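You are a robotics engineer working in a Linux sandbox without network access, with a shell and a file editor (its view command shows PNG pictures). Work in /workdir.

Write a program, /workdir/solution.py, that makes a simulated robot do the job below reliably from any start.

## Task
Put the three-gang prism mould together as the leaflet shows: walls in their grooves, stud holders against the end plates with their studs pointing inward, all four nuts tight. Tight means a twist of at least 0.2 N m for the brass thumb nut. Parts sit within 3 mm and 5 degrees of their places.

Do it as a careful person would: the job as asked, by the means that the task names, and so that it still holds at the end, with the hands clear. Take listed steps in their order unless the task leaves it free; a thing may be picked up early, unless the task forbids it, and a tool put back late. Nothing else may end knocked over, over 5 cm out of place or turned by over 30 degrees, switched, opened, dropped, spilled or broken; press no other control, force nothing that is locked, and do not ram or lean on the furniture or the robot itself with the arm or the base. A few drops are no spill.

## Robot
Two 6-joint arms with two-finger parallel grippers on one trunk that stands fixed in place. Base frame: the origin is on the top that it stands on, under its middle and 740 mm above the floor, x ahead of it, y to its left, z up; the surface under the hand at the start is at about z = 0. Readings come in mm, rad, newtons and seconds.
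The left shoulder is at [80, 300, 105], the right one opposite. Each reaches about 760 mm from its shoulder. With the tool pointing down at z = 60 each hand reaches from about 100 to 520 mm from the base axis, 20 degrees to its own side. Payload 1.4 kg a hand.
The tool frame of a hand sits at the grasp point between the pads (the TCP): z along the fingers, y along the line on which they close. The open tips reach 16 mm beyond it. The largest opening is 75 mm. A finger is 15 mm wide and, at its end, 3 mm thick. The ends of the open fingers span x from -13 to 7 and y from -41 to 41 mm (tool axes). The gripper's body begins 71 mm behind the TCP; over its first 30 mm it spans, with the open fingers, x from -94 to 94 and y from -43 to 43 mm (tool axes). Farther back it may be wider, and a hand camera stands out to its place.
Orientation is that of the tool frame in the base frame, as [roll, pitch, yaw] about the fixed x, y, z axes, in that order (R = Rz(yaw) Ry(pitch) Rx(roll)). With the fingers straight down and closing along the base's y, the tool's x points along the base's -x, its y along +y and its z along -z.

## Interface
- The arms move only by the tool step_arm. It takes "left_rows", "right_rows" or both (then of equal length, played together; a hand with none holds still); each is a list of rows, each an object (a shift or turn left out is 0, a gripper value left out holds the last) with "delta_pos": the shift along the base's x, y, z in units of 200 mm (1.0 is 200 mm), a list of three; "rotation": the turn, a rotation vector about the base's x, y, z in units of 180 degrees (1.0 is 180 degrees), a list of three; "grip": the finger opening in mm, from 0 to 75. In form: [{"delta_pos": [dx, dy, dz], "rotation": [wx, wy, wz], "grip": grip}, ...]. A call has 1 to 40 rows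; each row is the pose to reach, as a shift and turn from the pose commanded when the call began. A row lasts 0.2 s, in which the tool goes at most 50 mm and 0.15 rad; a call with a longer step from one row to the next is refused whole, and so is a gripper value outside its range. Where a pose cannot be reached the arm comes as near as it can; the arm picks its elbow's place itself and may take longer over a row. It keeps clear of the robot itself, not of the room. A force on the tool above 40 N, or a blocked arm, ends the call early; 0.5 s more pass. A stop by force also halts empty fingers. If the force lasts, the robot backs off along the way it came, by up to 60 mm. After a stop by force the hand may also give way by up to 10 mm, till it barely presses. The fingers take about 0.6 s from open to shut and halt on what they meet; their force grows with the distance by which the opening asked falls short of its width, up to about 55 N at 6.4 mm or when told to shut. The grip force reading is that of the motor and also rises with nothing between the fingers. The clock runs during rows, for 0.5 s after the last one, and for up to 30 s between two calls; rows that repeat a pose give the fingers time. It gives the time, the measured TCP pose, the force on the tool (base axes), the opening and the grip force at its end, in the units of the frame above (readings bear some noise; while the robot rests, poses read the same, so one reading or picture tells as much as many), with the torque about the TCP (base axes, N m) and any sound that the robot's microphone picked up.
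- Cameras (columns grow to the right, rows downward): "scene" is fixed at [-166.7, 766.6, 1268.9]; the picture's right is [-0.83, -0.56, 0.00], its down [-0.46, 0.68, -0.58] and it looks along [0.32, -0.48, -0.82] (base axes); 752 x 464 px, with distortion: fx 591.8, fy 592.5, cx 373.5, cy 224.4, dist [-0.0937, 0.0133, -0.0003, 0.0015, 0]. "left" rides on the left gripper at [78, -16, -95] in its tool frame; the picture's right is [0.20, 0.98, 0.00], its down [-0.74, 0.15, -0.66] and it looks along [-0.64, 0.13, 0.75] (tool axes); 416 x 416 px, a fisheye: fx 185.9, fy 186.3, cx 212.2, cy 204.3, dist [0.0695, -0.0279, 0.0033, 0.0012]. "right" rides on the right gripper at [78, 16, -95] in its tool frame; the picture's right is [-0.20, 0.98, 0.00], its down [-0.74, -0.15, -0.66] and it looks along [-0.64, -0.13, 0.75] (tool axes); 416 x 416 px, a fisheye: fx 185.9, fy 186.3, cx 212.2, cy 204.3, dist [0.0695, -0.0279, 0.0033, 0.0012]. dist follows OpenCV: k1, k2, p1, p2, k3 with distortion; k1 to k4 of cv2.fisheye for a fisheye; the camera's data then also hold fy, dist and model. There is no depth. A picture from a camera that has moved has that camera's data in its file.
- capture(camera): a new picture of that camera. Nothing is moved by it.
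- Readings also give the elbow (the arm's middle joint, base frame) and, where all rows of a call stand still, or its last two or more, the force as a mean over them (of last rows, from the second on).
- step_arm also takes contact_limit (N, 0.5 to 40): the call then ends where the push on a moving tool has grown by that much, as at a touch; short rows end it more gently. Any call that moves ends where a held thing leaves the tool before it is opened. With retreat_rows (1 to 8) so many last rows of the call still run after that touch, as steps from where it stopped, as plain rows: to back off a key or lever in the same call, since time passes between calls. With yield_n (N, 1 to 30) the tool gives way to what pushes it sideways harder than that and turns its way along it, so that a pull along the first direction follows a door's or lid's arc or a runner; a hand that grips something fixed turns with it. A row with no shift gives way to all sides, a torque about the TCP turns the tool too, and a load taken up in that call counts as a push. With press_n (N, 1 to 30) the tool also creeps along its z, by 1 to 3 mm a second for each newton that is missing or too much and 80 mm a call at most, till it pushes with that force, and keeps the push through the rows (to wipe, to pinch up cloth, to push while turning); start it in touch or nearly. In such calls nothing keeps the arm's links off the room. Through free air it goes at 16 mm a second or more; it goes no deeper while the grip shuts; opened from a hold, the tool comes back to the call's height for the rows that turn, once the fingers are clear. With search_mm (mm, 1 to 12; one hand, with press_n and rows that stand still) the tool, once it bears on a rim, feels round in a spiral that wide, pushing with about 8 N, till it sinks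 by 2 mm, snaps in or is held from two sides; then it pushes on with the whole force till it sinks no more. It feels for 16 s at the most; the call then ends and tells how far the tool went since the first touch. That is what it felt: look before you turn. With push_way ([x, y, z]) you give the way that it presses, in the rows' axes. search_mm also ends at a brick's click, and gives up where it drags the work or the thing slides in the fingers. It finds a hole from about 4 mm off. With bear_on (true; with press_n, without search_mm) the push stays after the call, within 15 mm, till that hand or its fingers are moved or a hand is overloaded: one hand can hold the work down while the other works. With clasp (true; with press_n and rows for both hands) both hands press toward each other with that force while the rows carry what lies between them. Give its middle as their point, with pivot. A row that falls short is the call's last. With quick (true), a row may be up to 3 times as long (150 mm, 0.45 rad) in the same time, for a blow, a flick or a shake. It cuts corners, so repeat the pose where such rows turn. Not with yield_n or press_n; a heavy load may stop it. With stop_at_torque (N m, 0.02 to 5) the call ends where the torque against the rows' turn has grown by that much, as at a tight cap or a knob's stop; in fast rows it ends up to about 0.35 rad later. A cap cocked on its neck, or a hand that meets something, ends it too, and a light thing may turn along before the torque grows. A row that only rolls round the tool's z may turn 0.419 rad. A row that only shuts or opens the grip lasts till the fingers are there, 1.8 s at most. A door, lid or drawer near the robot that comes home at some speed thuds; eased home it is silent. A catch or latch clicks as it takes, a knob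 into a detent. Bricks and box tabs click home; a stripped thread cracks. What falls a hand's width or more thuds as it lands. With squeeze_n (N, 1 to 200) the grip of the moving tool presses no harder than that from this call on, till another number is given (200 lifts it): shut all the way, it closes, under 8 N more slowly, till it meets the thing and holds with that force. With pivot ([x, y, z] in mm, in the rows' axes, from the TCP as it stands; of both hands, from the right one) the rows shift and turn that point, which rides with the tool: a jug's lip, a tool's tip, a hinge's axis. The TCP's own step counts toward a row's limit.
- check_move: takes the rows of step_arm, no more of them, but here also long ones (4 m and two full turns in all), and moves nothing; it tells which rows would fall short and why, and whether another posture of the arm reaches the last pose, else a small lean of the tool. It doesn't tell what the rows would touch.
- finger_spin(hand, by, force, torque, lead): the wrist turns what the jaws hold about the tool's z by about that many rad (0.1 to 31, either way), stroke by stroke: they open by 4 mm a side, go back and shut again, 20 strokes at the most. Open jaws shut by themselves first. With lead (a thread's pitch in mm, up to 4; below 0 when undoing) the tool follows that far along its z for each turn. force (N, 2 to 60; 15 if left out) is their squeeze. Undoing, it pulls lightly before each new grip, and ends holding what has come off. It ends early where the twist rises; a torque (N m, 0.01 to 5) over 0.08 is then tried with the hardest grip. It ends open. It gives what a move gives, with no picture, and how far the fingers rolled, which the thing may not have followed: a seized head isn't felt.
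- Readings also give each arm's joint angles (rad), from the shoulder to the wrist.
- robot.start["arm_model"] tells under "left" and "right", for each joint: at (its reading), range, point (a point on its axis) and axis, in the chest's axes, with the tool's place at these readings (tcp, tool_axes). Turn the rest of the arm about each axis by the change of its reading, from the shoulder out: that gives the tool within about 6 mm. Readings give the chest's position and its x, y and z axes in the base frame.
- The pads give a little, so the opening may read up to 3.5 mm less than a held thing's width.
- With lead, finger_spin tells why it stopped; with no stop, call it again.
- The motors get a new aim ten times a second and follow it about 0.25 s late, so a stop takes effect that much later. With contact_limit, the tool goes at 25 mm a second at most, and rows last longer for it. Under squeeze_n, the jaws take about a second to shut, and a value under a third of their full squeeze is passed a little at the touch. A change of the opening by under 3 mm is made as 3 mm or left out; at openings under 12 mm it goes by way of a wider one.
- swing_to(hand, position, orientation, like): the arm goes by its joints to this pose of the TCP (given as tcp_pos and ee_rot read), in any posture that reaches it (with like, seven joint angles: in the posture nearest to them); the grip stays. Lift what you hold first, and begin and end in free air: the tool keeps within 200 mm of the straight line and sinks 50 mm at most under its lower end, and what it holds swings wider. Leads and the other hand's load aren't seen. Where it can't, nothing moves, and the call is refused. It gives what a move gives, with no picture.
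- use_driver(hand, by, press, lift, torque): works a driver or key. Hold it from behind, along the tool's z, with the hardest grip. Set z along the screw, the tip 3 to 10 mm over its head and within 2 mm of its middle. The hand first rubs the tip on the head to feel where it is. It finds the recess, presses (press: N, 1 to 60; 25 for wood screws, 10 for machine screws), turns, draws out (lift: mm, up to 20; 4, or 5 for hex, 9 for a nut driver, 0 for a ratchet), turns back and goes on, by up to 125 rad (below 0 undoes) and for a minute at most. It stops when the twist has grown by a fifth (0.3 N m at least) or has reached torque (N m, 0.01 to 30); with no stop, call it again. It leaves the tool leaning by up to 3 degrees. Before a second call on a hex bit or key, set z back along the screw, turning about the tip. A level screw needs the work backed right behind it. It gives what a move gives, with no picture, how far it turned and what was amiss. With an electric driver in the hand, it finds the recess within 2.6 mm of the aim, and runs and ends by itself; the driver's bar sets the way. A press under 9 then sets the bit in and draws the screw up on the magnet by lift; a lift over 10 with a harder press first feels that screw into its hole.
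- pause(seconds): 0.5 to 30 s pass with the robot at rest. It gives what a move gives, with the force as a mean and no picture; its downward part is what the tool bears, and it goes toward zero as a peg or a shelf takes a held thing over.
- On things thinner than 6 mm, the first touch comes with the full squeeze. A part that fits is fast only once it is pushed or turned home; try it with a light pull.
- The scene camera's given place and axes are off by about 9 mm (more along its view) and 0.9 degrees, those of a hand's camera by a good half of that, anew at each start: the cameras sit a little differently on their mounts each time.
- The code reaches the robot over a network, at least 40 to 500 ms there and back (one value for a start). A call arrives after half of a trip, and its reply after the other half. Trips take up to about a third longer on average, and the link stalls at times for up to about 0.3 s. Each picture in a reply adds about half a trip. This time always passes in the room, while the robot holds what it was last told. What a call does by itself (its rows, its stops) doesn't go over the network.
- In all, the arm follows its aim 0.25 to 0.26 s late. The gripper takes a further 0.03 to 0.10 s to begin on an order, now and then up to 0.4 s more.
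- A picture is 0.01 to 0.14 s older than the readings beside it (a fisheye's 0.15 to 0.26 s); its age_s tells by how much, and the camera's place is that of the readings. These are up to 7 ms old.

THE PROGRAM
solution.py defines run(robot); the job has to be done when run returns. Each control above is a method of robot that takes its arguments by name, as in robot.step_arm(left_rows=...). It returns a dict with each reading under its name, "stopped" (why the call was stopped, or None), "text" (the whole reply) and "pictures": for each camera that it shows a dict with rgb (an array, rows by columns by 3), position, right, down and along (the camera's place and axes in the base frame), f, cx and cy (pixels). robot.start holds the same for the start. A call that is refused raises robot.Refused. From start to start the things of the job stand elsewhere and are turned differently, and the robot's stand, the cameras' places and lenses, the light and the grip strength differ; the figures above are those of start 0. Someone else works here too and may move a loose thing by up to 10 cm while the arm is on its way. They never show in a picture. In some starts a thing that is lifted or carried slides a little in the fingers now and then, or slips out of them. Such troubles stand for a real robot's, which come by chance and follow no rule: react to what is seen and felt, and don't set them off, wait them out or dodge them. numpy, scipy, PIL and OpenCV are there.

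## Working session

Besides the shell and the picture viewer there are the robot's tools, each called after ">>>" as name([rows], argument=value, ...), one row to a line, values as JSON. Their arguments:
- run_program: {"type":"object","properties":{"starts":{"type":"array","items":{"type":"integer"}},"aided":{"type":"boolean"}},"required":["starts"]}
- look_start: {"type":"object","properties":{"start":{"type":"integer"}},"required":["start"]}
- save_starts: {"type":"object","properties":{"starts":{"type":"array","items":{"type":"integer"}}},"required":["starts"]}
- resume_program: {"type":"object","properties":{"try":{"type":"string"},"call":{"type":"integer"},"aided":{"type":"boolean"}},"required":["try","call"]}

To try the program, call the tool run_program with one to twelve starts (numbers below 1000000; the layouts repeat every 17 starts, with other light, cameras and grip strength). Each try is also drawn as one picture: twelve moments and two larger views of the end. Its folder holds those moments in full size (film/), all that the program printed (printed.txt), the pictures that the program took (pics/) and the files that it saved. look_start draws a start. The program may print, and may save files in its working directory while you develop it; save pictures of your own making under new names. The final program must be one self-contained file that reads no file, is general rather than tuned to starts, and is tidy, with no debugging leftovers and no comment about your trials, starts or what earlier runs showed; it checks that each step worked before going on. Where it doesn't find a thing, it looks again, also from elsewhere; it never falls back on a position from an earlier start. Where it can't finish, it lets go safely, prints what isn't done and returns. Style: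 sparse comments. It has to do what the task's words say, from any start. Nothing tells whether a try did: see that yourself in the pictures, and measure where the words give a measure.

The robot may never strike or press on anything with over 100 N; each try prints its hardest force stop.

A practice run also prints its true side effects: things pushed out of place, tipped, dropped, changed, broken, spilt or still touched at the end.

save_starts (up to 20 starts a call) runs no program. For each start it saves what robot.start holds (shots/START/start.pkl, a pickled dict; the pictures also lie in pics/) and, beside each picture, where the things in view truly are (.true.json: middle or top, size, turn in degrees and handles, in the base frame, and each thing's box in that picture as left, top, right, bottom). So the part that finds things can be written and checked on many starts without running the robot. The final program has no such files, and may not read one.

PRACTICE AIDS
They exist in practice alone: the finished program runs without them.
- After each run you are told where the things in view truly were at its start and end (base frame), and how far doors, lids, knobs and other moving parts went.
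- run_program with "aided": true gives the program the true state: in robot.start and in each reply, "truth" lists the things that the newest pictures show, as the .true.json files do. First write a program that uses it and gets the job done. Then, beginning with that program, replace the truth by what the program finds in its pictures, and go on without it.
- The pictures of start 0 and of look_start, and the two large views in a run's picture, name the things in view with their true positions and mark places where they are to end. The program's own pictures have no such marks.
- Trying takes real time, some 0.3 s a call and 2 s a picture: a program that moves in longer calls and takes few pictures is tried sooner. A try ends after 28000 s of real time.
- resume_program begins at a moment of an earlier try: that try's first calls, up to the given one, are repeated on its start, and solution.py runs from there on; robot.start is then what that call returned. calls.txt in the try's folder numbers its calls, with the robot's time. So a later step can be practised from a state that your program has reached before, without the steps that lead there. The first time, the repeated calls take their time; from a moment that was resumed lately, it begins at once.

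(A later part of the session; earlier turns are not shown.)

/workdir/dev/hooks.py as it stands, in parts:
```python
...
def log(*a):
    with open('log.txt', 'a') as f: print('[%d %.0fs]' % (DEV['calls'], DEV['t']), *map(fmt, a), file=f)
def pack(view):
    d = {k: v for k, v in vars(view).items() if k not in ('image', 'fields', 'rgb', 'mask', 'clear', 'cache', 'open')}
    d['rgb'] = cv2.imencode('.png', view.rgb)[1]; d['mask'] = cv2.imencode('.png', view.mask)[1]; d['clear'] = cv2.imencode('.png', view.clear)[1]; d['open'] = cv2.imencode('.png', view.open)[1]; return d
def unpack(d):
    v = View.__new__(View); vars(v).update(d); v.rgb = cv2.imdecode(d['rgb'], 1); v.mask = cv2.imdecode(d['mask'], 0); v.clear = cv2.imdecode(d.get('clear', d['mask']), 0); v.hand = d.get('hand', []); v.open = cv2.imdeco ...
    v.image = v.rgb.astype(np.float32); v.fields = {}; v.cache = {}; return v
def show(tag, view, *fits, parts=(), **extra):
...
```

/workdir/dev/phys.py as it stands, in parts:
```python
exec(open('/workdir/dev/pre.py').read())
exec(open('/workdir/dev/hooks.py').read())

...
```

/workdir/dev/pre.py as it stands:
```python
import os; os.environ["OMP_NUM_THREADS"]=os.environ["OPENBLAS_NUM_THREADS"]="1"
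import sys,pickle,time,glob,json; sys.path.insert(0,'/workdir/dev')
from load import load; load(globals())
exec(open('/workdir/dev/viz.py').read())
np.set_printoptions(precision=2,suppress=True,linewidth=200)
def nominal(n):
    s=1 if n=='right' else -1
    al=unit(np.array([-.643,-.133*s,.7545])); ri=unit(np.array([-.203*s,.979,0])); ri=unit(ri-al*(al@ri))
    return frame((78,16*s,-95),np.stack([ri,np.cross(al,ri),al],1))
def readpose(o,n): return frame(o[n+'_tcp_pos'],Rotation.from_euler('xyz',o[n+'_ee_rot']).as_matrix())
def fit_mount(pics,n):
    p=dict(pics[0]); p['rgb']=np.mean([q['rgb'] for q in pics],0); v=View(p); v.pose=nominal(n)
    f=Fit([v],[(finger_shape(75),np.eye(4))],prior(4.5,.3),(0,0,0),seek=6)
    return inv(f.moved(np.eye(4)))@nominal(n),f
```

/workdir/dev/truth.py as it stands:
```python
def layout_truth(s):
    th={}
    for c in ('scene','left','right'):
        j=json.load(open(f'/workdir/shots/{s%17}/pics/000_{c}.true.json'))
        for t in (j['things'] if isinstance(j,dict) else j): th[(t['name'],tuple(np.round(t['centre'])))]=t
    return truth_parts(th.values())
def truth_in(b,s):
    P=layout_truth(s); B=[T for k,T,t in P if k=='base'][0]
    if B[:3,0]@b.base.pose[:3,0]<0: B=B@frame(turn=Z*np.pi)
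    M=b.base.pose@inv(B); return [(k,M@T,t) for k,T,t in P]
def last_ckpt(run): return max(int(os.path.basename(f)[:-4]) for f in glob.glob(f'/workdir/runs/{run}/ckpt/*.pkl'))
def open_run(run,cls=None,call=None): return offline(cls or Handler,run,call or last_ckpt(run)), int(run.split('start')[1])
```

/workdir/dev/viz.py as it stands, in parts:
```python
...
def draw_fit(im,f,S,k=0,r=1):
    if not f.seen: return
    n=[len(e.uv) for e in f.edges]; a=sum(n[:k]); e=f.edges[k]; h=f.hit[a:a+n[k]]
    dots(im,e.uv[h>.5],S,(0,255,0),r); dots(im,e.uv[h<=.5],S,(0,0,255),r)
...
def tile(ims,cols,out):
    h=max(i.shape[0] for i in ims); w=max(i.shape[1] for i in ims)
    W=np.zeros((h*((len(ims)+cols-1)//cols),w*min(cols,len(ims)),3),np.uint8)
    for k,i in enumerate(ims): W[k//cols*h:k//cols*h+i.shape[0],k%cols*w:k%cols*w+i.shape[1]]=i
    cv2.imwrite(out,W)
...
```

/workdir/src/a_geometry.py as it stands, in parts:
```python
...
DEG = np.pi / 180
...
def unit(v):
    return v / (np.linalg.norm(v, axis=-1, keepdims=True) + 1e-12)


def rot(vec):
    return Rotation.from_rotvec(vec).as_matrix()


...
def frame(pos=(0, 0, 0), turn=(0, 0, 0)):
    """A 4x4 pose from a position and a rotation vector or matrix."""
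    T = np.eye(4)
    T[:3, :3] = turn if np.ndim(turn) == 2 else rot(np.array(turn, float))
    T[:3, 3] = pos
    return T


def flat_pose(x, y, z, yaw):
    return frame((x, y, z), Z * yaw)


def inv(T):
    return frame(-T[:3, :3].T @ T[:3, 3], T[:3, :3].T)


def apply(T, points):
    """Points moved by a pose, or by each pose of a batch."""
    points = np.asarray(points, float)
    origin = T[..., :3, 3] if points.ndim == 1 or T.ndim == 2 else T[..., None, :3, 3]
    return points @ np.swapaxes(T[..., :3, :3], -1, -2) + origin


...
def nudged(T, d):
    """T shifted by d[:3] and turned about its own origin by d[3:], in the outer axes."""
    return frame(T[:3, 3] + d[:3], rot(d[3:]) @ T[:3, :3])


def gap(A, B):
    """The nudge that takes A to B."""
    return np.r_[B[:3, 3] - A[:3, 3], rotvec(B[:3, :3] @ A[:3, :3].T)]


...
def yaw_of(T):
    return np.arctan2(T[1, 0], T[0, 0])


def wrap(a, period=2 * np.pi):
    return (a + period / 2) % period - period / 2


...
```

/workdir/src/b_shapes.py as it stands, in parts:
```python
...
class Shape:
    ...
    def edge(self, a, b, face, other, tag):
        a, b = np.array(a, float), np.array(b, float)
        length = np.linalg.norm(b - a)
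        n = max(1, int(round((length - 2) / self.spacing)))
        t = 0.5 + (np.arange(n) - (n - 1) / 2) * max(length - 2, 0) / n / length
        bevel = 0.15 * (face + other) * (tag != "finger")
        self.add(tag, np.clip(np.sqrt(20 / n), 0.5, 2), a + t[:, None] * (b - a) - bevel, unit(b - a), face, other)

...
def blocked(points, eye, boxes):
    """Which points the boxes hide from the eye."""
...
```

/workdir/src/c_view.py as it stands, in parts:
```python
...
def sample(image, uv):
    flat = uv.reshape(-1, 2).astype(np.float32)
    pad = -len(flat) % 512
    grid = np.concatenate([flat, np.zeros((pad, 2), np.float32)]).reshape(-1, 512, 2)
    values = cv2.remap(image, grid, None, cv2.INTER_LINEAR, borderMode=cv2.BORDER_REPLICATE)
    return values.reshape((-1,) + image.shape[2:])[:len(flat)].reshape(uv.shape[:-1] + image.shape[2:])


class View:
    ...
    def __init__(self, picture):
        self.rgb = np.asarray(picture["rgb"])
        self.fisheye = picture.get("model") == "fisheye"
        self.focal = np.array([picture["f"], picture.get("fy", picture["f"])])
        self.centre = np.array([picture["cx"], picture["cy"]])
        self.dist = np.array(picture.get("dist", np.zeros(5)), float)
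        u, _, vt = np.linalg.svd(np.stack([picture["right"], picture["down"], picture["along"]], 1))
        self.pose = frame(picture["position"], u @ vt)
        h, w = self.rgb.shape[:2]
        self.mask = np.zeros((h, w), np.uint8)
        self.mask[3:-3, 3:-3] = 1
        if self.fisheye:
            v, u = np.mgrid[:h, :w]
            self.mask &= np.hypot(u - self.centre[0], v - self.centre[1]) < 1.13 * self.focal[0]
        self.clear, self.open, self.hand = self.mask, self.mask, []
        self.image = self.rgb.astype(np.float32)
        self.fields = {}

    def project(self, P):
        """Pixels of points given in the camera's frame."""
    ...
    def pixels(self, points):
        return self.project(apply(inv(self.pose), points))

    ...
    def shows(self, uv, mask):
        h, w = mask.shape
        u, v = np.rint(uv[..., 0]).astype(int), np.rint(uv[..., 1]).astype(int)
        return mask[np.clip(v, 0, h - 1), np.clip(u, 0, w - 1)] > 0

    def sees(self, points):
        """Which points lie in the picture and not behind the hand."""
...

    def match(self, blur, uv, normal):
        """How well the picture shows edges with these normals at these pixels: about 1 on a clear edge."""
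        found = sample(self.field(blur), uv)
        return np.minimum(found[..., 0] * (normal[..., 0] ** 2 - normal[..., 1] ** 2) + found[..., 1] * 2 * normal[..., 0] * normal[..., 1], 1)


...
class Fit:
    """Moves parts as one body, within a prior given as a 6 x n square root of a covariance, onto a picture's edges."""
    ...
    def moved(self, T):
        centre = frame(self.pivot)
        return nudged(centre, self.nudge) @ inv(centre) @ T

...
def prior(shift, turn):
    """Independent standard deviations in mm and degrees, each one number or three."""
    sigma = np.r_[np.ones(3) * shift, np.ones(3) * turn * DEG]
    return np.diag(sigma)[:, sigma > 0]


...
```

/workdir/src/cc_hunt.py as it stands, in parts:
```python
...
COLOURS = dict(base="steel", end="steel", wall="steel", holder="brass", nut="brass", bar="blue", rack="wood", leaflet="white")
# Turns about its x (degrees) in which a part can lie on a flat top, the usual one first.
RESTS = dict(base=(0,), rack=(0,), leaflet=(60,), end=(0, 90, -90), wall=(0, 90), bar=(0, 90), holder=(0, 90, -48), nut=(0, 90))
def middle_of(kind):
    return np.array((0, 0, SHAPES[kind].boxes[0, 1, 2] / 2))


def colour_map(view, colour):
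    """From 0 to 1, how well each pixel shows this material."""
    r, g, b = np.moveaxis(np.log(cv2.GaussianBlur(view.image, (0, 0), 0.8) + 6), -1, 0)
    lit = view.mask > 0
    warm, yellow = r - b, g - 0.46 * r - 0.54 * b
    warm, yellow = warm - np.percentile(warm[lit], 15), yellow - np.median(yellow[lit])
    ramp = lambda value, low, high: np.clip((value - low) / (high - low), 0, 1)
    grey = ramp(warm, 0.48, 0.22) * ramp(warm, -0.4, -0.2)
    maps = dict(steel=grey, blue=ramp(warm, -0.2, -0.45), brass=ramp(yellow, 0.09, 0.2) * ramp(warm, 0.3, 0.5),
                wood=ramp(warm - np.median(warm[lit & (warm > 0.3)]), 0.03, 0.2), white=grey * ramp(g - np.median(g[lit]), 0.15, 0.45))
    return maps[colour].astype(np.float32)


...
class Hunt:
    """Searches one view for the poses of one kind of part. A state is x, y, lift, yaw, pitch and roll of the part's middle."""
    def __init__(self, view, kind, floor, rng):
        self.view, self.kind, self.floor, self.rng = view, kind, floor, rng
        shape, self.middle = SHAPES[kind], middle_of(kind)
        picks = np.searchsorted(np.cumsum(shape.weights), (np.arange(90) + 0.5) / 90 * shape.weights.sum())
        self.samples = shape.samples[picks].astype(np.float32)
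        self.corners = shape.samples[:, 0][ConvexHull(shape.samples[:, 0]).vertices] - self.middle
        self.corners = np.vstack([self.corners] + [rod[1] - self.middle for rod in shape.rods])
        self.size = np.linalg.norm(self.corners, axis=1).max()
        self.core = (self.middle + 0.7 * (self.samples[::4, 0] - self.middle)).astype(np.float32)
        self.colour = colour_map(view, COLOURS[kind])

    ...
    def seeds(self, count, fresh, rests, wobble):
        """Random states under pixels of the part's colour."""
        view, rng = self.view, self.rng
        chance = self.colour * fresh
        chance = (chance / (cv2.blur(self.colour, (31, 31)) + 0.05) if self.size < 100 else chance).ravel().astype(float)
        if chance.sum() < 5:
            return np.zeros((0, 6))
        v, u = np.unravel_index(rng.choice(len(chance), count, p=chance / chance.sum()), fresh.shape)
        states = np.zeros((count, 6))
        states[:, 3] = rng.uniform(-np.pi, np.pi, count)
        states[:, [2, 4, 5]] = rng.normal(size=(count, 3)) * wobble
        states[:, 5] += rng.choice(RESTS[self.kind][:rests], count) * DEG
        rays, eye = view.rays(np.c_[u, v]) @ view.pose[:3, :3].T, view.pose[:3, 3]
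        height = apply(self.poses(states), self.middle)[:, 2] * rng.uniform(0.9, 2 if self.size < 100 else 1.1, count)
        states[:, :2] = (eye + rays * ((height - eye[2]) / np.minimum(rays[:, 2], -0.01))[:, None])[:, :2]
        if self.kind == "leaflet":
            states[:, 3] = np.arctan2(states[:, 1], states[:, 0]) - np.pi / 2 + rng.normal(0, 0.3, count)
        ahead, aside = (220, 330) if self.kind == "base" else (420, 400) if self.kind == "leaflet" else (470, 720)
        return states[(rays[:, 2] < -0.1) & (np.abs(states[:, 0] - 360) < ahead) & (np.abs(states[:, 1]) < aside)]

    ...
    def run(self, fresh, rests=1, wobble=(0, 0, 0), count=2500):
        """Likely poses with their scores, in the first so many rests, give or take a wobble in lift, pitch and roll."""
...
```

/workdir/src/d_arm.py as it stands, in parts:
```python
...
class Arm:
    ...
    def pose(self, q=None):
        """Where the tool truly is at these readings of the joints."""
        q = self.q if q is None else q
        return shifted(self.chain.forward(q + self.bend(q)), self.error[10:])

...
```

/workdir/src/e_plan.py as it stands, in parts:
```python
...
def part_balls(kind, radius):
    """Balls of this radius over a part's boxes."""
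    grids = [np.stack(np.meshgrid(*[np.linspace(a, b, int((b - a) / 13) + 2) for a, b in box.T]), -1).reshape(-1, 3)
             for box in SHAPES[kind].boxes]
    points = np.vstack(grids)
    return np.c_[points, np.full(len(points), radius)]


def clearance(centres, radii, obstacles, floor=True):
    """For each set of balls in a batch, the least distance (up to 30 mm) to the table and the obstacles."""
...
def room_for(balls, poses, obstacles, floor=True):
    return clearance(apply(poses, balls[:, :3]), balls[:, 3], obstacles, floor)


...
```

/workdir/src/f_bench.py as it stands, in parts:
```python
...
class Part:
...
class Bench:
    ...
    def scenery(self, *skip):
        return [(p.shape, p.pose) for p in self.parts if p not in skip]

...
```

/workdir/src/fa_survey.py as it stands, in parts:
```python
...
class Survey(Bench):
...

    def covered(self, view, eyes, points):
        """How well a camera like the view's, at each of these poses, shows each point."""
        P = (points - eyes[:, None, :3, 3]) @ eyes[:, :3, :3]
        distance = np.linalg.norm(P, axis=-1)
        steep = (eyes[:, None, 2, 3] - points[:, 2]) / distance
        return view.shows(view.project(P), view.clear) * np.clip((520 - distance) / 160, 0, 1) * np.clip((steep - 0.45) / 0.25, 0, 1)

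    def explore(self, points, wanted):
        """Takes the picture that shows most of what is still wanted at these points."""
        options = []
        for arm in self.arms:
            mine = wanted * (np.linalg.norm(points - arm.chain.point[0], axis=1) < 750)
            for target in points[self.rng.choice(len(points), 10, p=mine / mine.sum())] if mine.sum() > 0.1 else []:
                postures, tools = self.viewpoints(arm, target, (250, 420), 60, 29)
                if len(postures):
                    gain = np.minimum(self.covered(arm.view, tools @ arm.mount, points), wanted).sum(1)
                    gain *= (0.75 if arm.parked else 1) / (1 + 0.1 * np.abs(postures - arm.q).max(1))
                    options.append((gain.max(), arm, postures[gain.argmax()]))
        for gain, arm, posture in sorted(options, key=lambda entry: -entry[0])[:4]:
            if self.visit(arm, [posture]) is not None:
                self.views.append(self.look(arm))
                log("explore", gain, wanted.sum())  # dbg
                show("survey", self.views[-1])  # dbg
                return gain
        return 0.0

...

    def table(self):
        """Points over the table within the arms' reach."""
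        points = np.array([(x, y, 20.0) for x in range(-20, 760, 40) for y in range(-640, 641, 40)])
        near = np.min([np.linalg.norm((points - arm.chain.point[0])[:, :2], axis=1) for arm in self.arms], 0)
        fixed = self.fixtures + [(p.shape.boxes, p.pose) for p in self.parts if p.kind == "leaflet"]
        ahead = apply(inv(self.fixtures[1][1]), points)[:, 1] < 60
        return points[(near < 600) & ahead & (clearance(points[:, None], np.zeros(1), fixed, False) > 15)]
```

View /workdir/tmp/a.png

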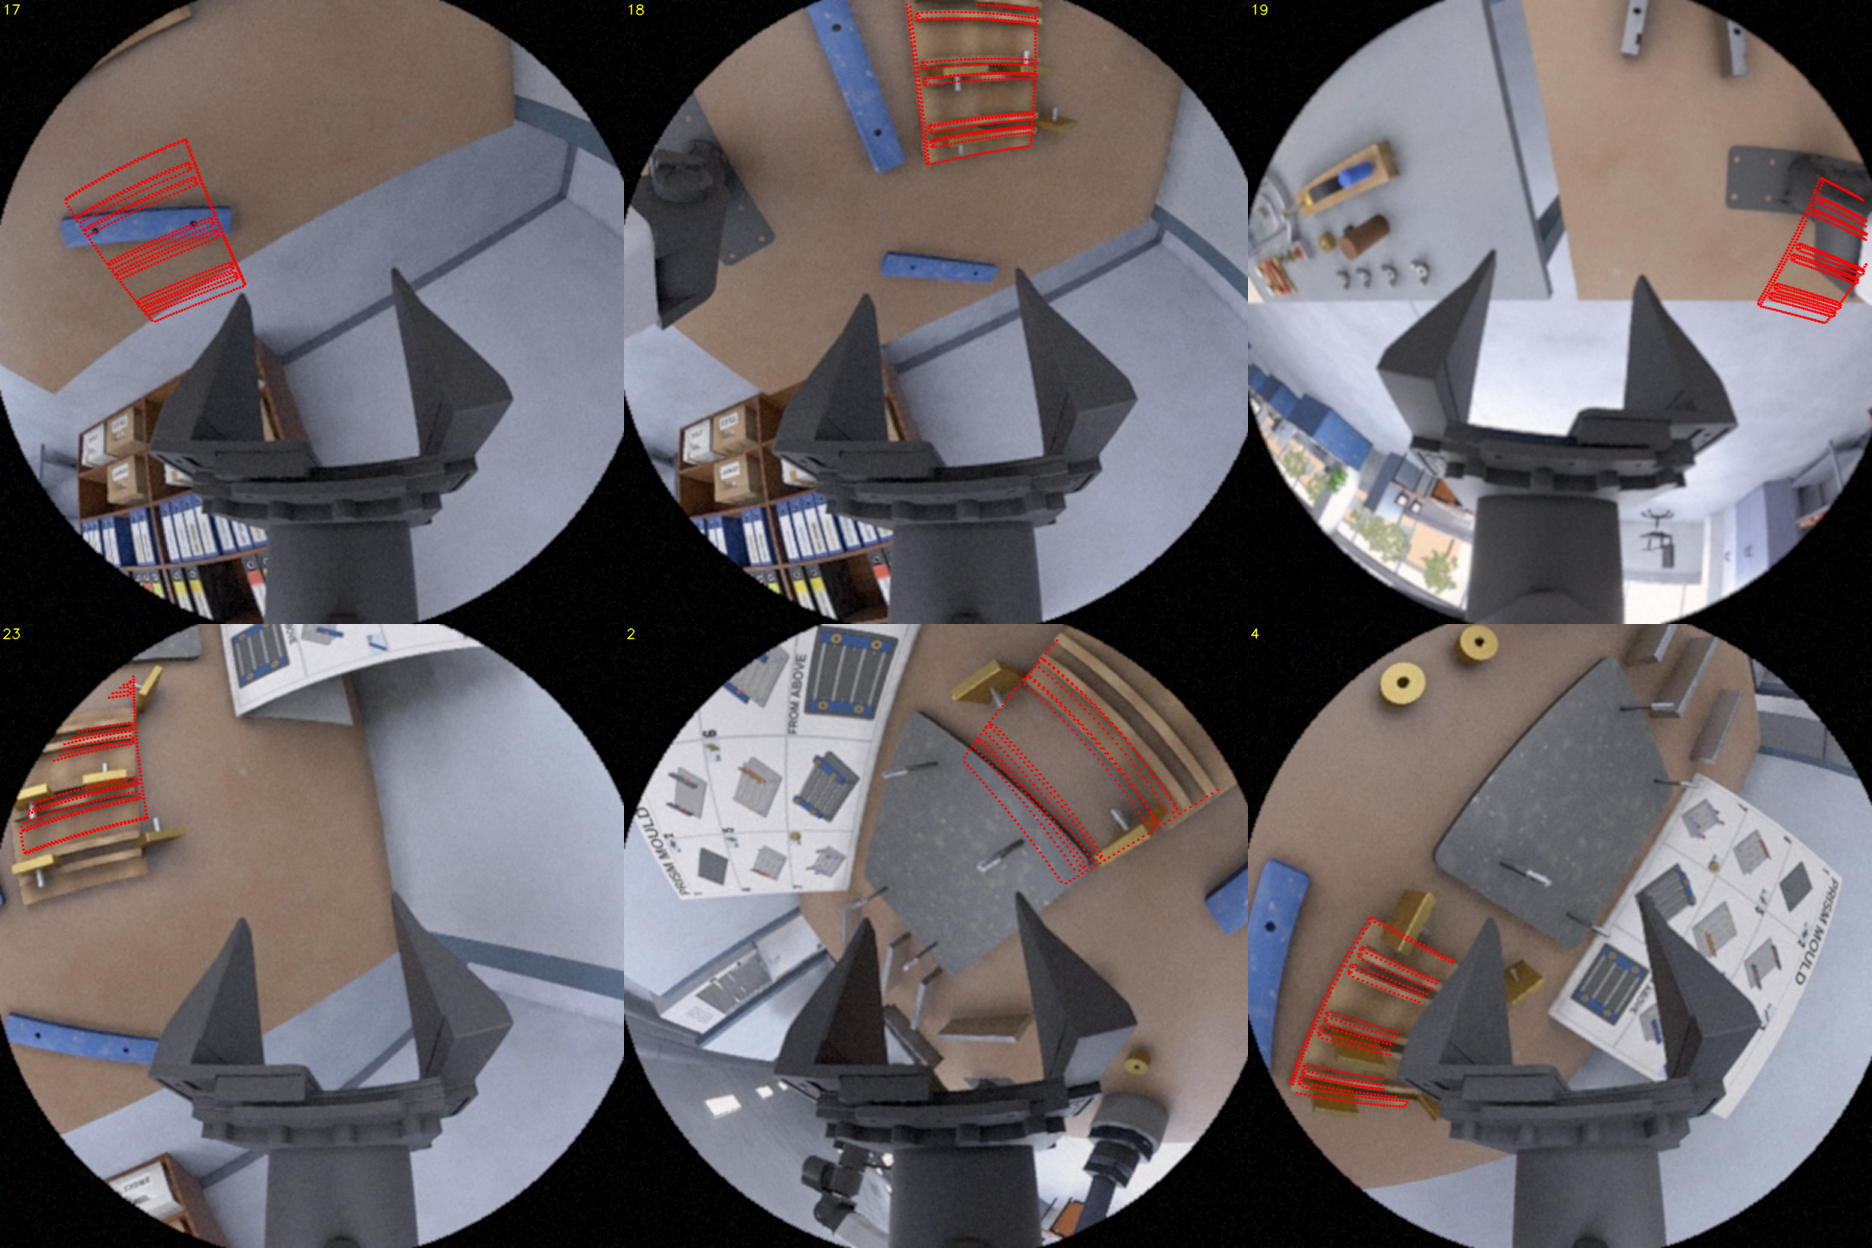

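```bash
cd /workdir && python3 - <<'E'
def sub(path, a, b):
    s=open(path).read(); assert s.count(a)==1,(path,a,s.count(a)); open(path,'w').write(s.replace(a,b))
s=open('src/fa_survey.py').read()
a=s.index('    def covered('); b=s.index('    def explore(')
s=s[:a]+'''    def covered(self, view, eyes, points):
        """How well a camera like the view's, at each of these poses, shows each point."""
        P = (points - eyes[:, None, :3, 3]) @ eyes[:, :3, :3]
        distance = np.linalg.norm(P, axis=-1)
        steep = (eyes[:, None, 2, 3] - points[:, 2]) / distance
        return (view.shows(view.project(P), view.clear) * ramp(distance, 520, 340) * ramp(steep, 0.45, 0.7)
                * ramp(P[..., 2] / distance, 0.42, 0.68))

'''+s[b:]
a=s.index('    def table(')
s=s[:a]+'''    def on_bench(self, points):
        """Which points lie over the bench top, judged by the leaflet in the middle of its far edge."""
        local = apply(inv(self.fixtures[1][1]), points)
        return (np.abs(local[..., 0]) < 610) & (local[..., 1] < 70) & (local[..., 1] > -620)

    def table(self):
        """Points over the bench top that nothing fixed covers."""
        points = np.array([(x, y, 20.0) for x in range(-140, 900, 40) for y in range(-760, 761, 40)])
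        points = points[self.on_bench(points) & (points[:, 0] + 0.3 * np.abs(points[:, 1]) > -40)]
        fixed = self.fixtures + [(p.shape.boxes, p.pose) for p in self.parts if p.kind == "leaflet"]
        return points[clearance(points[:, None], np.zeros(1), fixed, False) > 15]

    def fresh(self, view, *skip):
        """The pixels that show the bench top, or a thing on it that is not yet known."""
        h, w = view.mask.shape
        eye, grid = view.pose[:3, 3], np.stack(np.meshgrid(np.arange(2, w, 4), np.arange(2, h, 4)), -1)
        rays = view.rays(grid.reshape(-1, 2)) @ view.pose[:3, :3].T
        ground = eye + rays * (-eye[2] / np.minimum(rays[:, 2:], -0.01))
        free = self.on_bench(ground) & (rays[:, 2] < -0.3)
        for boxes, T in self.fixtures[:1] + [(p.shape.boxes, p.pose) for p in self.parts if p.kind != "rack" and p not in skip]:
            free[free] = ~blocked(apply(inv(T), ground[free]), apply(inv(T), eye), boxes + [[-4] * 3, [4] * 3])
        return view.open * cv2.resize(free.reshape(grid.shape[:2]).astype(np.uint8), (w, h), interpolation=cv2.INTER_NEAREST)

    def rested(self, kind, T):
        """The pose near this one in which the part rests on what is under it."""
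        middle, R = apply(T, middle_of(kind)), T[:3, :3]
        ups = [sign * rot(-X * rest * DEG) @ Z for rest in RESTS[kind] for sign in (1, -1)]
        up = R @ max(ups, key=lambda up: (R @ up)[2])
        if up[2] > np.cos(7 * DEG):
            R = rot(unit(np.cross(up, Z)) * np.arccos(min(up[2], 1))) @ R
        middle[2] = self.floor(middle[None, :2])[0] * (kind != "rack") - ((corners_of(kind) - middle_of(kind)) @ R[2]).min()
        return frame(middle, R) @ frame(-middle_of(kind))

    def weigh(self, kind, T, views, others, turn=1.0):
        """How well the views bear out a part near this pose, how much of it they show, and its pose."""
        shape, centre = SHAPES[kind], apply(T, middle_of(kind))
        rows = []
        for view in views:
            fit = Fit([view], [(shape, T)], prior((5, 5, 3.5), (turn, turn, max(turn, 250 / np.ptp(shape.boxes[..., 0])))), centre, others, seek=2)
            if fit.seen > 10:
                core = apply(fit.moved(T), middle_of(kind) + 0.6 * (shape.samples[::3, 0] - middle_of(kind)))
                core = core[view.sees(core) & ~hidden(core, view, others)]
                tint = sample(view.colour(COLOURS[kind]), view.pixels(core)).mean() if len(core) else 0
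                rows.append((fit.merit * ramp(tint, 0.1, 0.6), fit.seen, gap(frame(centre), nudged(frame(centre), fit.nudge))))
        if not rows:
            return 0.0, 0.0, T
        merit, seen, nudges = map(np.array, zip(*rows))
        nudge = np.average(nudges, 0, seen * np.maximum(merit, 0.01) ** 3)
        return merit @ seen / seen.sum(), seen.sum(), nudged(frame(centre), nudge) @ frame(-centre) @ T

    def best_views(self, kind, T, views, count=3):
        points = apply(T, corners_of(kind))
        shown = [(self.covered(v, v.pose[None], points)[0] * v.shows(v.pixels(points), v.open) * ~hidden(points, v, self.scenery())).mean()
                 / np.linalg.norm(v.pose[:3, 3] - T[:3, 3]) for v in views]
        return [views[i] for i in np.argsort(shown)[::-1][:count] if shown[i] > 0.3 * max(shown)]

    def overlaps(self, kind, T):
        balls = part_balls(kind, 0)
        things = [(p.shape.boxes, p.pose) for p in self.parts if p.kind not in ("rack", "base") or kind == "rack"]
        return room_for(balls, T[None], things + self.fixtures[:1], False)[0] < -3

    def missing(self, kind):
        return COUNTS[kind] - sum(p.kind == kind for p in self.parts)

    def detect(self, views, loose=False):
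        """Adds the parts that these views show and that are still missing; loose ones may lie in any way."""
        for kinds in (("rack",), ("end", "wall", "bar", "nut", "holder")):
            pool = []
            for view in views:
                fresh = self.fresh(view, self.base if loose else None)
                for kind in (k for k in kinds if self.missing(k) and not (loose and k == "rack")):
                    floor = (lambda _: 0) if kind == "rack" else self.floor
                    hunt = Hunt(view, kind, floor, self.rng)
                    found = hunt.run(fresh, 3, (3, 0.1, 0.25)) if loose else hunt.run(fresh)
                    pool += [(score, kind, T, view) for score, T in found if score > 0.3]
            tried = []
            for score, kind, T, view in sorted(pool, key=lambda entry: -entry[0]):
                marks = np.r_[apply(T, middle_of(kind)), 30 * np.abs(T[:3, :2]).ravel()]
                if not self.missing(kind) or any(k == kind and np.abs(marks - m).max() < 5 for k, m in tried) or self.overlaps(kind, T):
                    continue
                tried.append((kind, marks))
                shown = self.best_views(kind, T, views) or [view]
                results = [self.weigh(k, pose, shown, self.scenery(), 4.0 if loose else 1.0) + (k,) for k, pose in rivals(kind, T)]
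                merit, seen, T, kind = max(results, key=lambda entry: entry[0])
                T = self.rested(kind, T)
                log("candidate", kind, score, [round(r[0], 2) for r in results], seen, T[:3, 3].round(), round(yaw_of(T) / DEG), T[2, :3])  # dbg
                if merit > (0.45 if kind == "rack" else 0.55) and seen > 25 and self.missing(kind) and not self.overlaps(kind, T):
                    self.parts.append(Part(kind, T))
                    log("FOUND", kind)  # dbg
'''
open('src/fa_survey.py','w').write(s)
sub('src/cc_hunt.py','''def colour_map(view, colour):
    """From 0 to 1, how well each pixel shows this material."""
    r, g, b = np.moveaxis(np.log(cv2.GaussianBlur(view.image, (0, 0), 0.8) + 6), -1, 0)
    lit = view.mask > 0
    warm, yellow = r - b, g - 0.46 * r - 0.54 * b
    warm, yellow = warm - np.percentile(warm[lit], 15), yellow - np.median(yellow[lit])
    ramp = lambda value, low, high: np.clip((value - low) / (high - low), 0, 1)
    grey = ramp(warm, 0.48, 0.22) * ramp(warm, -0.4, -0.2)
    maps = dict(steel=grey, blue=ramp(warm, -0.2, -0.45), brass=ramp(yellow, 0.09, 0.2) * ramp(warm, 0.3, 0.5),
                wood=ramp(warm - np.median(warm[lit & (warm > 0.3)]), 0.03, 0.2), white=grey * ramp(g - np.median(g[lit]), 0.15, 0.45))
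    return maps[colour].astype(np.float32)
''','''def corners_of(kind):
    return np.array([c for box in SHAPES[kind].boxes for c in product(*box.T)])


def rivals(kind, T):
    """The kinds and poses that look much like this one."""
    centre = frame(middle_of(kind))
    flips = [T, T @ centre @ frame(turn=Z * np.pi) @ inv(centre)]
    if kind in ("end", "wall"):
        return [("wall", T)] + [("end", flip) for flip in flips]
    return [(kind, flip) for flip in flips[:2 if kind == "holder" else 1]]


def hidden(points, view, things):
    """Which points these things hide from the view."""
    return np.any([blocked(apply(inv(T), points), apply(inv(T), view.pose[:3, 3]), shape.boxes) for shape, T in things]
                  + [np.zeros(len(points), bool)], 0)
''')
sub('src/cc_hunt.py','colour_map(view, COLOURS[kind])','view.colour(COLOURS[kind])')
sub('src/cc_hunt.py','''        ahead, aside = (220, 330) if self.kind == "base" else (420, 400) if self.kind == "leaflet" else (470, 720)
''','''        ahead, aside = (220, 330) if self.kind == "base" else (420, 400) if self.kind == "leaflet" else (600, 800)
''')
sub('src/cc_hunt.py','''# Turns about''','''COUNTS = dict(rack=1, end=2, wall=4, holder=6, bar=2, nut=4)
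# Turns about''')
sub('src/c_view.py','''    def match(self, blur, uv, normal):''','''    def colour(self, material):
        """From 0 to 1, how well each pixel shows this material."""
        if not self.colours:
            r, g, b = np.moveaxis(np.log(cv2.GaussianBlur(self.image, (0, 0), 0.8) + 6), -1, 0)
            lit = self.mask > 0
            warm, yellow = r - b, g - 0.46 * r - 0.54 * b
            warm, yellow = warm - np.percentile(warm[lit], 15), yellow - np.median(yellow[lit])
            grey, top = ramp(warm, 0.48, 0.22) * ramp(warm, -0.4, -0.2), np.median(np.r_[warm[lit & (warm > 0.3)], 0.6])
            self.colours = dict(steel=grey, blue=ramp(warm, -0.2, -0.45), brass=ramp(yellow, 0.09, 0.2) * ramp(warm, 0.3, 0.5),
                                wood=ramp(warm - top, 0.03, 0.2), white=grey * ramp(g - np.median(g[lit]), 0.15, 0.45))
        return self.colours[material].astype(np.float32)

    def match(self, blur, uv, normal):''')
sub('src/c_view.py','self.fields = {}','self.fields, self.colours = {}, {}')
sub('src/a_geometry.py','''def rot(vec):''','''def ramp(value, low, high):
    return np.clip((value - low) / (high - low), 0, 1)


def rot(vec):''')
sub('dev/hooks.py',"'cache', 'open')}","'cache', 'open', 'colours')}")
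sub('dev/hooks.py',"v.fields = {};","v.fields = {}; v.colours = {};")
E
cat >> dev/truth.py <<'E'
def compare(b,s):
    P=truth_in(b,s); used=set(); out=[]
    for p in b.parts:
        if p.kind in('base','leaflet','rack'): continue
        c=apply(p.pose,middle_of(p.kind)); m=[(np.linalg.norm(apply(T,middle_of(k))[:2]-c[:2]),i) for i,(k,T,t) in enumerate(P) if k==p.kind]
        d,i=min(m,default=(99,0))
        if d>25: out.append('%s?(%d,%d)'%(p.kind,c[0],c[1])); continue
        used.add(i); dy=wrap(yaw_of(p.pose)-yaw_of(P[i][1]),2*np.pi if p.kind in('end','holder') else np.pi)/DEG*(p.kind!='nut')
        out.append('%s %.0f/%.0f%s'%(p.kind[:2],d,dy,'' if p.pose[2,2]>.99 else ' tilt%s'%p.pose[2,:3].round(2)))
    print(' | '.join(out)); print('missing',{k:b.missing(k) for k in COUNTS if b.missing(k)},[(k,*T[:2,3].round(),t['centre'][2]) for i,(k,T,t) in enumerate(P) if i not in used and k!='base'])
E
cat > tmp/t3.py <<'E'
exec(open('/workdir/dev/phys.py').read()); exec(open('/workdir/dev/truth.py').read())
b,s=open_run(sys.argv[1]); t=time.time()
if len(sys.argv)>2: log=lambda *a:None
b.detect(b.views[:-1]); print(time.time()-t); compare(b,s)
if any(b.missing(k) for k in COUNTS): b.detect(b.views[:-1],True); print(time.time()-t); compare(b,s)
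E
python3 tmp/t3.py 028_start29 | cut -c1-200 | awk '/^FOUND/{printf " FOUND";next}{printf "\n%s",$0}' | head -90
```

```text
candidate rack 0.85 [0.43] 540.83 [ 355. -301.    0.] 175 [-0. -0.  1.]
candidate rack 0.75 [0.33] 538.02 [ 352. -298.    0.] 166 [ 0. -0.  1.]
candidate rack 0.59 [0.35] 541.50 [ 358. -302.    0.] 175 [-0. -0.  1.]
candidate rack 0.59 [0.43] 540.58 [ 356. -301.    0.] -6 [0. 0. 1.]
candidate rack 0.58 [0.25] 468.51 [ 373. -301.    0.] -168 [-0.  0.  1.]
candidate rack 0.58 [0.33] 594.02 [ 355. -317.    0.] -5 [0. 0. 1.]
candidate rack 0.57 [0.3] 573.56 [ 360. -312.    0.] -5 [ 0. -0.  1.]
candidate rack 0.56 [0.17] 446.26 [ 352. -359.    0.] 175 [-0. -0.  1.]
candidate rack 0.51 [0.35] 502.98 [ 360. -257.    0.] -6 [-0. -0.  1.]
candidate rack 0.49 [0.15] 610.57 [ 325. -354.    0.] 155 [ 0. -0.  1.]
candidate rack 0.49 [0.12] 426.92 [ 365. -346.    0.] -169 [0. 0. 1.]
candidate rack 0.48 [0.09] 404.81 [ 367. -372.    0.] -154 [ 0. -0.  1.]
candidate rack 0.47 [0.21] 595.32 [ 353. -269.    0.] 28 [-0. -0.  1.]
candidate rack 0.45 [0.12] 569.81 [ 386. -216.    0.] 9 [-0.  0.  1.]
candidate rack 0.44 [0.18] 536.83 [ 356. -319.    0.] 48 [ 0. -0.  1.]
candidate rack 0.44 [0.15] 542.43 [ 365. -363.    0.] 22 [ 0. -0.  1.]
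candidate rack 0.42 [0.2] 534.62 [ 343. -341.    0.] -161 [ 0. -0.  1.]
candidate rack 0.42 [0.2] 463.22 [ 390. -243.    0.] 0 [0. 0. 1.]
candidate rack 0.41 [0.21] 621.27 [ 352. -276.    0.] -125 [0. 0. 1.]
candidate rack 0.41 [0.16] 555.78 [ 365. -229.    0.] 170 [0. 0. 1.]
candidate rack 0.40 [0.2] 478.90 [ 385. -243.    0.] 179 [ 0. -0.  1.]
candidate rack 0.40 [0.41] 524.52 [ 357. -302.    0.] 174 [-0. -0.  1.]
candidate rack 0.40 [0.14] 523.75 [ 375. -225.    0.] -22 [-0.  0.  1.]
candidate rack 0.39 [0.16] 504.27 [ 400. -328.    0.] -151 [ 0. -0.  1.]
candidate rack 0.38 [0.12] 455.37 [ 347. -359.    0.] -14 [0. 0. 1.]
candidate rack 0.38 [0.17] 539.28 [ 364. -243.    0.] 44 [-0.  0.  1.]
candidate rack 0.38 [0.2] 522.08 [ 338. -320.    0.] 28 [ 0. -0.  1.]
candidate rack 0.36 [0.01] 501.10 [ 298. -408.    0.] -26 [ 0. -0.  1.]
candidate rack 0.36 [0.25] 547.09 [ 367. -257.    0.] 175 [0. 0. 1.]
candidate rack 0.36 [0.18] 535.12 [ 391. -239.    0.] -21 [0. 0. 1.]
candidate rack 0.36 [0.15] 535.77 [ 371. -361.    0.] 27 [-0.  0.  1.]
candidate rack 0.35 [0.27] 668.86 [ 360. -246.    0.] -6 [-0. -0.  1.]
candidate rack 0.34 [0.2] 516.05 [ 361. -244.    0.] 174 [-0.  0.  1.]
candidate rack 0.34 [0.03] 404.58 [ 296. -392.    0.] -40 [0. 0. 1.]
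candidate rack 0.33 [0.11] 450.76 [ 341. -367.    0.] -15 [ 0. -0.  1.]
candidate rack 0.32 [0.31] 539.53 [ 359. -254.    0.] 174 [0. 0. 1.]
candidate rack 0.32 [0.19] 600.83 [ 375. -235.    0.] -31 [ 0. -0.  1.]
candidate rack 0.31 [0.21] 525.91 [ 381. -317.    0.] -167 [-0. -0.  1.]
candidate rack 0.31 [0.18] 552.96 [ 378. -253.    0.] -26 [0. 0. 1.]
candidate rack 0.30 [0.17] 536.83 [ 402. -227.    0.] 163 [0. 0. 1.]
candidate rack 0.30 [0.2] 461.82 [ 382. -291.    0.] -158 [-0. -0.  1.]
candidate wall 1.26 [0.84, 0.35, 0.37] 258.31 [305. 205.   0.] -74 [0. 0. 1.] FOUND
candidate nut 1.24 [0.83] 131.00 [234. -21.   0.] 176 [-0. -0.  1.] FOUND
candidate nut 1.22 [0.77] 161.56 [223. -80.   0.] 67 [-0.  0.  1.] FOUND
candidate wall 1.21 [0.73, 0.33, 0.43] 130.15 [497. 271.   0.] 98 [ 0. -0.  1.] FOUND
candidate wall 1.18 [0.8, 0.4, 0.41] 151.87 [384. 209.   0.] -80 [0. 0. 1.] FOUND
candidate end 1.15 [0.14, 0.33, 0.35] 171.91 [497. 283.   0.] 98 [-0.  0.  1.]
candidate nut 1.14 [0.8] 114.79 [119. -70.   0.] 155 [0. 0. 1.] FOUND
candidate wall 1.10 [0.81, 0.42, 0.47] 199.14 [230. 121.   0.] -101 [0. 0. 1.] FOUND
candidate bar 1.00 [0.86] 150.44 [ 275. -534.    0.] -34 [ 0. -0.  1.] FOUND
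candidate holder 0.97 [0.77, 0.76] 198.75 [ 443. -206.    0.] -120 [0. 0. 1.] FOUND
candidate nut 0.97 [0.78] 75.20 [86. 18.  0.] 0 [ 0. -0.  1.] FOUND
candidate bar 0.96 [0.85] 171.09 [ 238. -289.    0.] 94 [-0.  0.  1.] FOUND
candidate end 0.92 [0.57, 0.75, 0.58] 234.75 [251. 408.   0.] -179 [ 0. -0.  1.] FOUND
candidate holder 0.92 [0.63, 0.68] 225.13 [ 320. -301.    0.] 174 [-0. -0.  1.] FOUND
candidate end 0.91 [0.71, 0.82, 0.64] 111.10 [264. 471.   0.] 163 [0. 0. 1.] FOUND
candidate holder 0.85 [0.55, 0.73] 185.43 [ 314. -360.    0.] 174 [0. 0. 1.] FOUND
candidate holder 0.81 [0.75, 0.71] 174.98 [ 391. -304.    0.] -6 [0. 0. 1.] FOUND
candidate holder 0.80 [0.28, 0.28] 204.26 [ 441. -203.    0.] 65 [-0. -0.  1.]
candidate holder 0.78 [0.0, 0.0] 194.60 [ 443. -207.    0.] -121 [0. 0. 1.]
candidate holder 0.75 [0.64, 0.57] 217.91 [ 313. -191.    0.] -94 [0. 0. 1.] FOUND
candidate holder 0.75 [0.25, 0.24] 150.85 [ 322. -297.    0.] 174 [-0.  0.  1.]
candidate holder 0.74 [0.0, 0.0] 104.53 [ 393. -304.    0.] -6 [0. 0. 1.]
candidate holder 0.74 [0.0, 0.0] 113.14 [ 443. -207.    0.] 59 [-0. -0.  1.]
candidate holder 0.73 [0.05, 0.0] 123.77 [ 399. -313.    0.] 176 [-0. -0.  1.]
candidate holder 0.73 [0.19, 0.2] 165.23 [ 357. -300.    0.] -2 [ 0. -0.  1.]
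candidate holder 0.70 [0.0, 0.11] 188.52 [ 311. -199.    0.] 94 [-0. -0.  1.]
candidate holder 0.66 [0.1, 0.1] 169.73 [ 347. -338.    0.] -4 [ 0. -0.  1.]
candidate holder 0.66 [0.31, 0.3] 174.45 [ 312. -357.    0.] -5 [-0.  0.  1.]
candidate holder 0.65 [0.12, 0.12] 100.20 [ 434. -377.    0.] 42 [-0. -0.  1.]
candidate holder 0.64 [0.11, 0.09] 98.81 [ 437. -378.    0.] 45 [0. 0. 1.]
candidate holder 0.64 [0.58, 0.67] 99.23 [ 435. -368.    0.] -3 [-0.  0.  1.] FOUND
26.59150242805481
wa 1/-0 | nut?(234,-20) | nut?(223,-80) | wa 6/-0 | wa 1/0 | nut?(118,-70) | wa 1/1 | ba 2/1 | ho 1/-179 | nu 4/-0 | ba 1/-0 | en 7/-0 | ho 3/-1 | en 9/-0 | ho 3/-0 | ho 2/-0 | ho 2/1 | ho 6/-1
missing {'rack': 1} []
28.153859615325928
wa 1/-0 | nut?(234,-20) | nut?(223,-80) | wa 6/-0 | wa 1/0 | nut?(118,-70) | wa 1/1 | ba 2/1 | ho 1/-179 | nu 4/-0 | ba 1/-0 | en 7/-0 | ho 3/-1 | en 9/-0 | ho 3/-0 | ho 2/-0 | ho 2/1 | ho 6/-1
missing {'rack': 1} []
```

```bash
cd /workdir && cat > tmp/t4.py <<'E'
exec(open('/workdir/dev/phys.py').read()); exec(open('/workdir/dev/truth.py').read())
b,s=open_run('028_start29'); T=flat_pose(355,-301,0,-5.5*DEG); ims=[]
for v in b.best_views('rack',T,b.views[:-1],3)+[b.views[4]]:
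    f=Fit([v],[(SHAPES['rack'],T)],prior(5,1.5),T[:3,3]); U=f.moved(T); print(f.support,f.merit,f.nudge)
    uv=v.pixels(apply(U,corners_of('rack'))); c=uv.mean(0).astype(int); x0,y0=np.clip(c-85,0,416-170)
    for draw in (0,1):
        im=up(v.rgb,3.6)
        if draw: draw_fit(im,f,3.6,r=1.2)
        ims.append(im[int(y0*3.6):int((y0+170)*3.6),int(x0*3.6):int((x0+170)*3.6)])
tile(ims[::2][:3]+ims[1::2][:3],3,'tmp/a.png')
E
python3 tmp/t4.py
```

```text
0.7066752448532033 0.5141497189222238 [ 0.89  0.84  1.89  0.01 -0.02 -0.  ]
0.6771740160956724 0.5322031940778115 [ 1.42 -0.56 -1.78  0.01 -0.01  0.  ]
0.6305097861578016 0.43616602899580736 [-1.2  -0.98  0.79 -0.   -0.01 -0.  ]
0.6305097861578016 0.43616602899580736 [-1.2  -0.98  0.79 -0.   -0.01 -0.  ]
```

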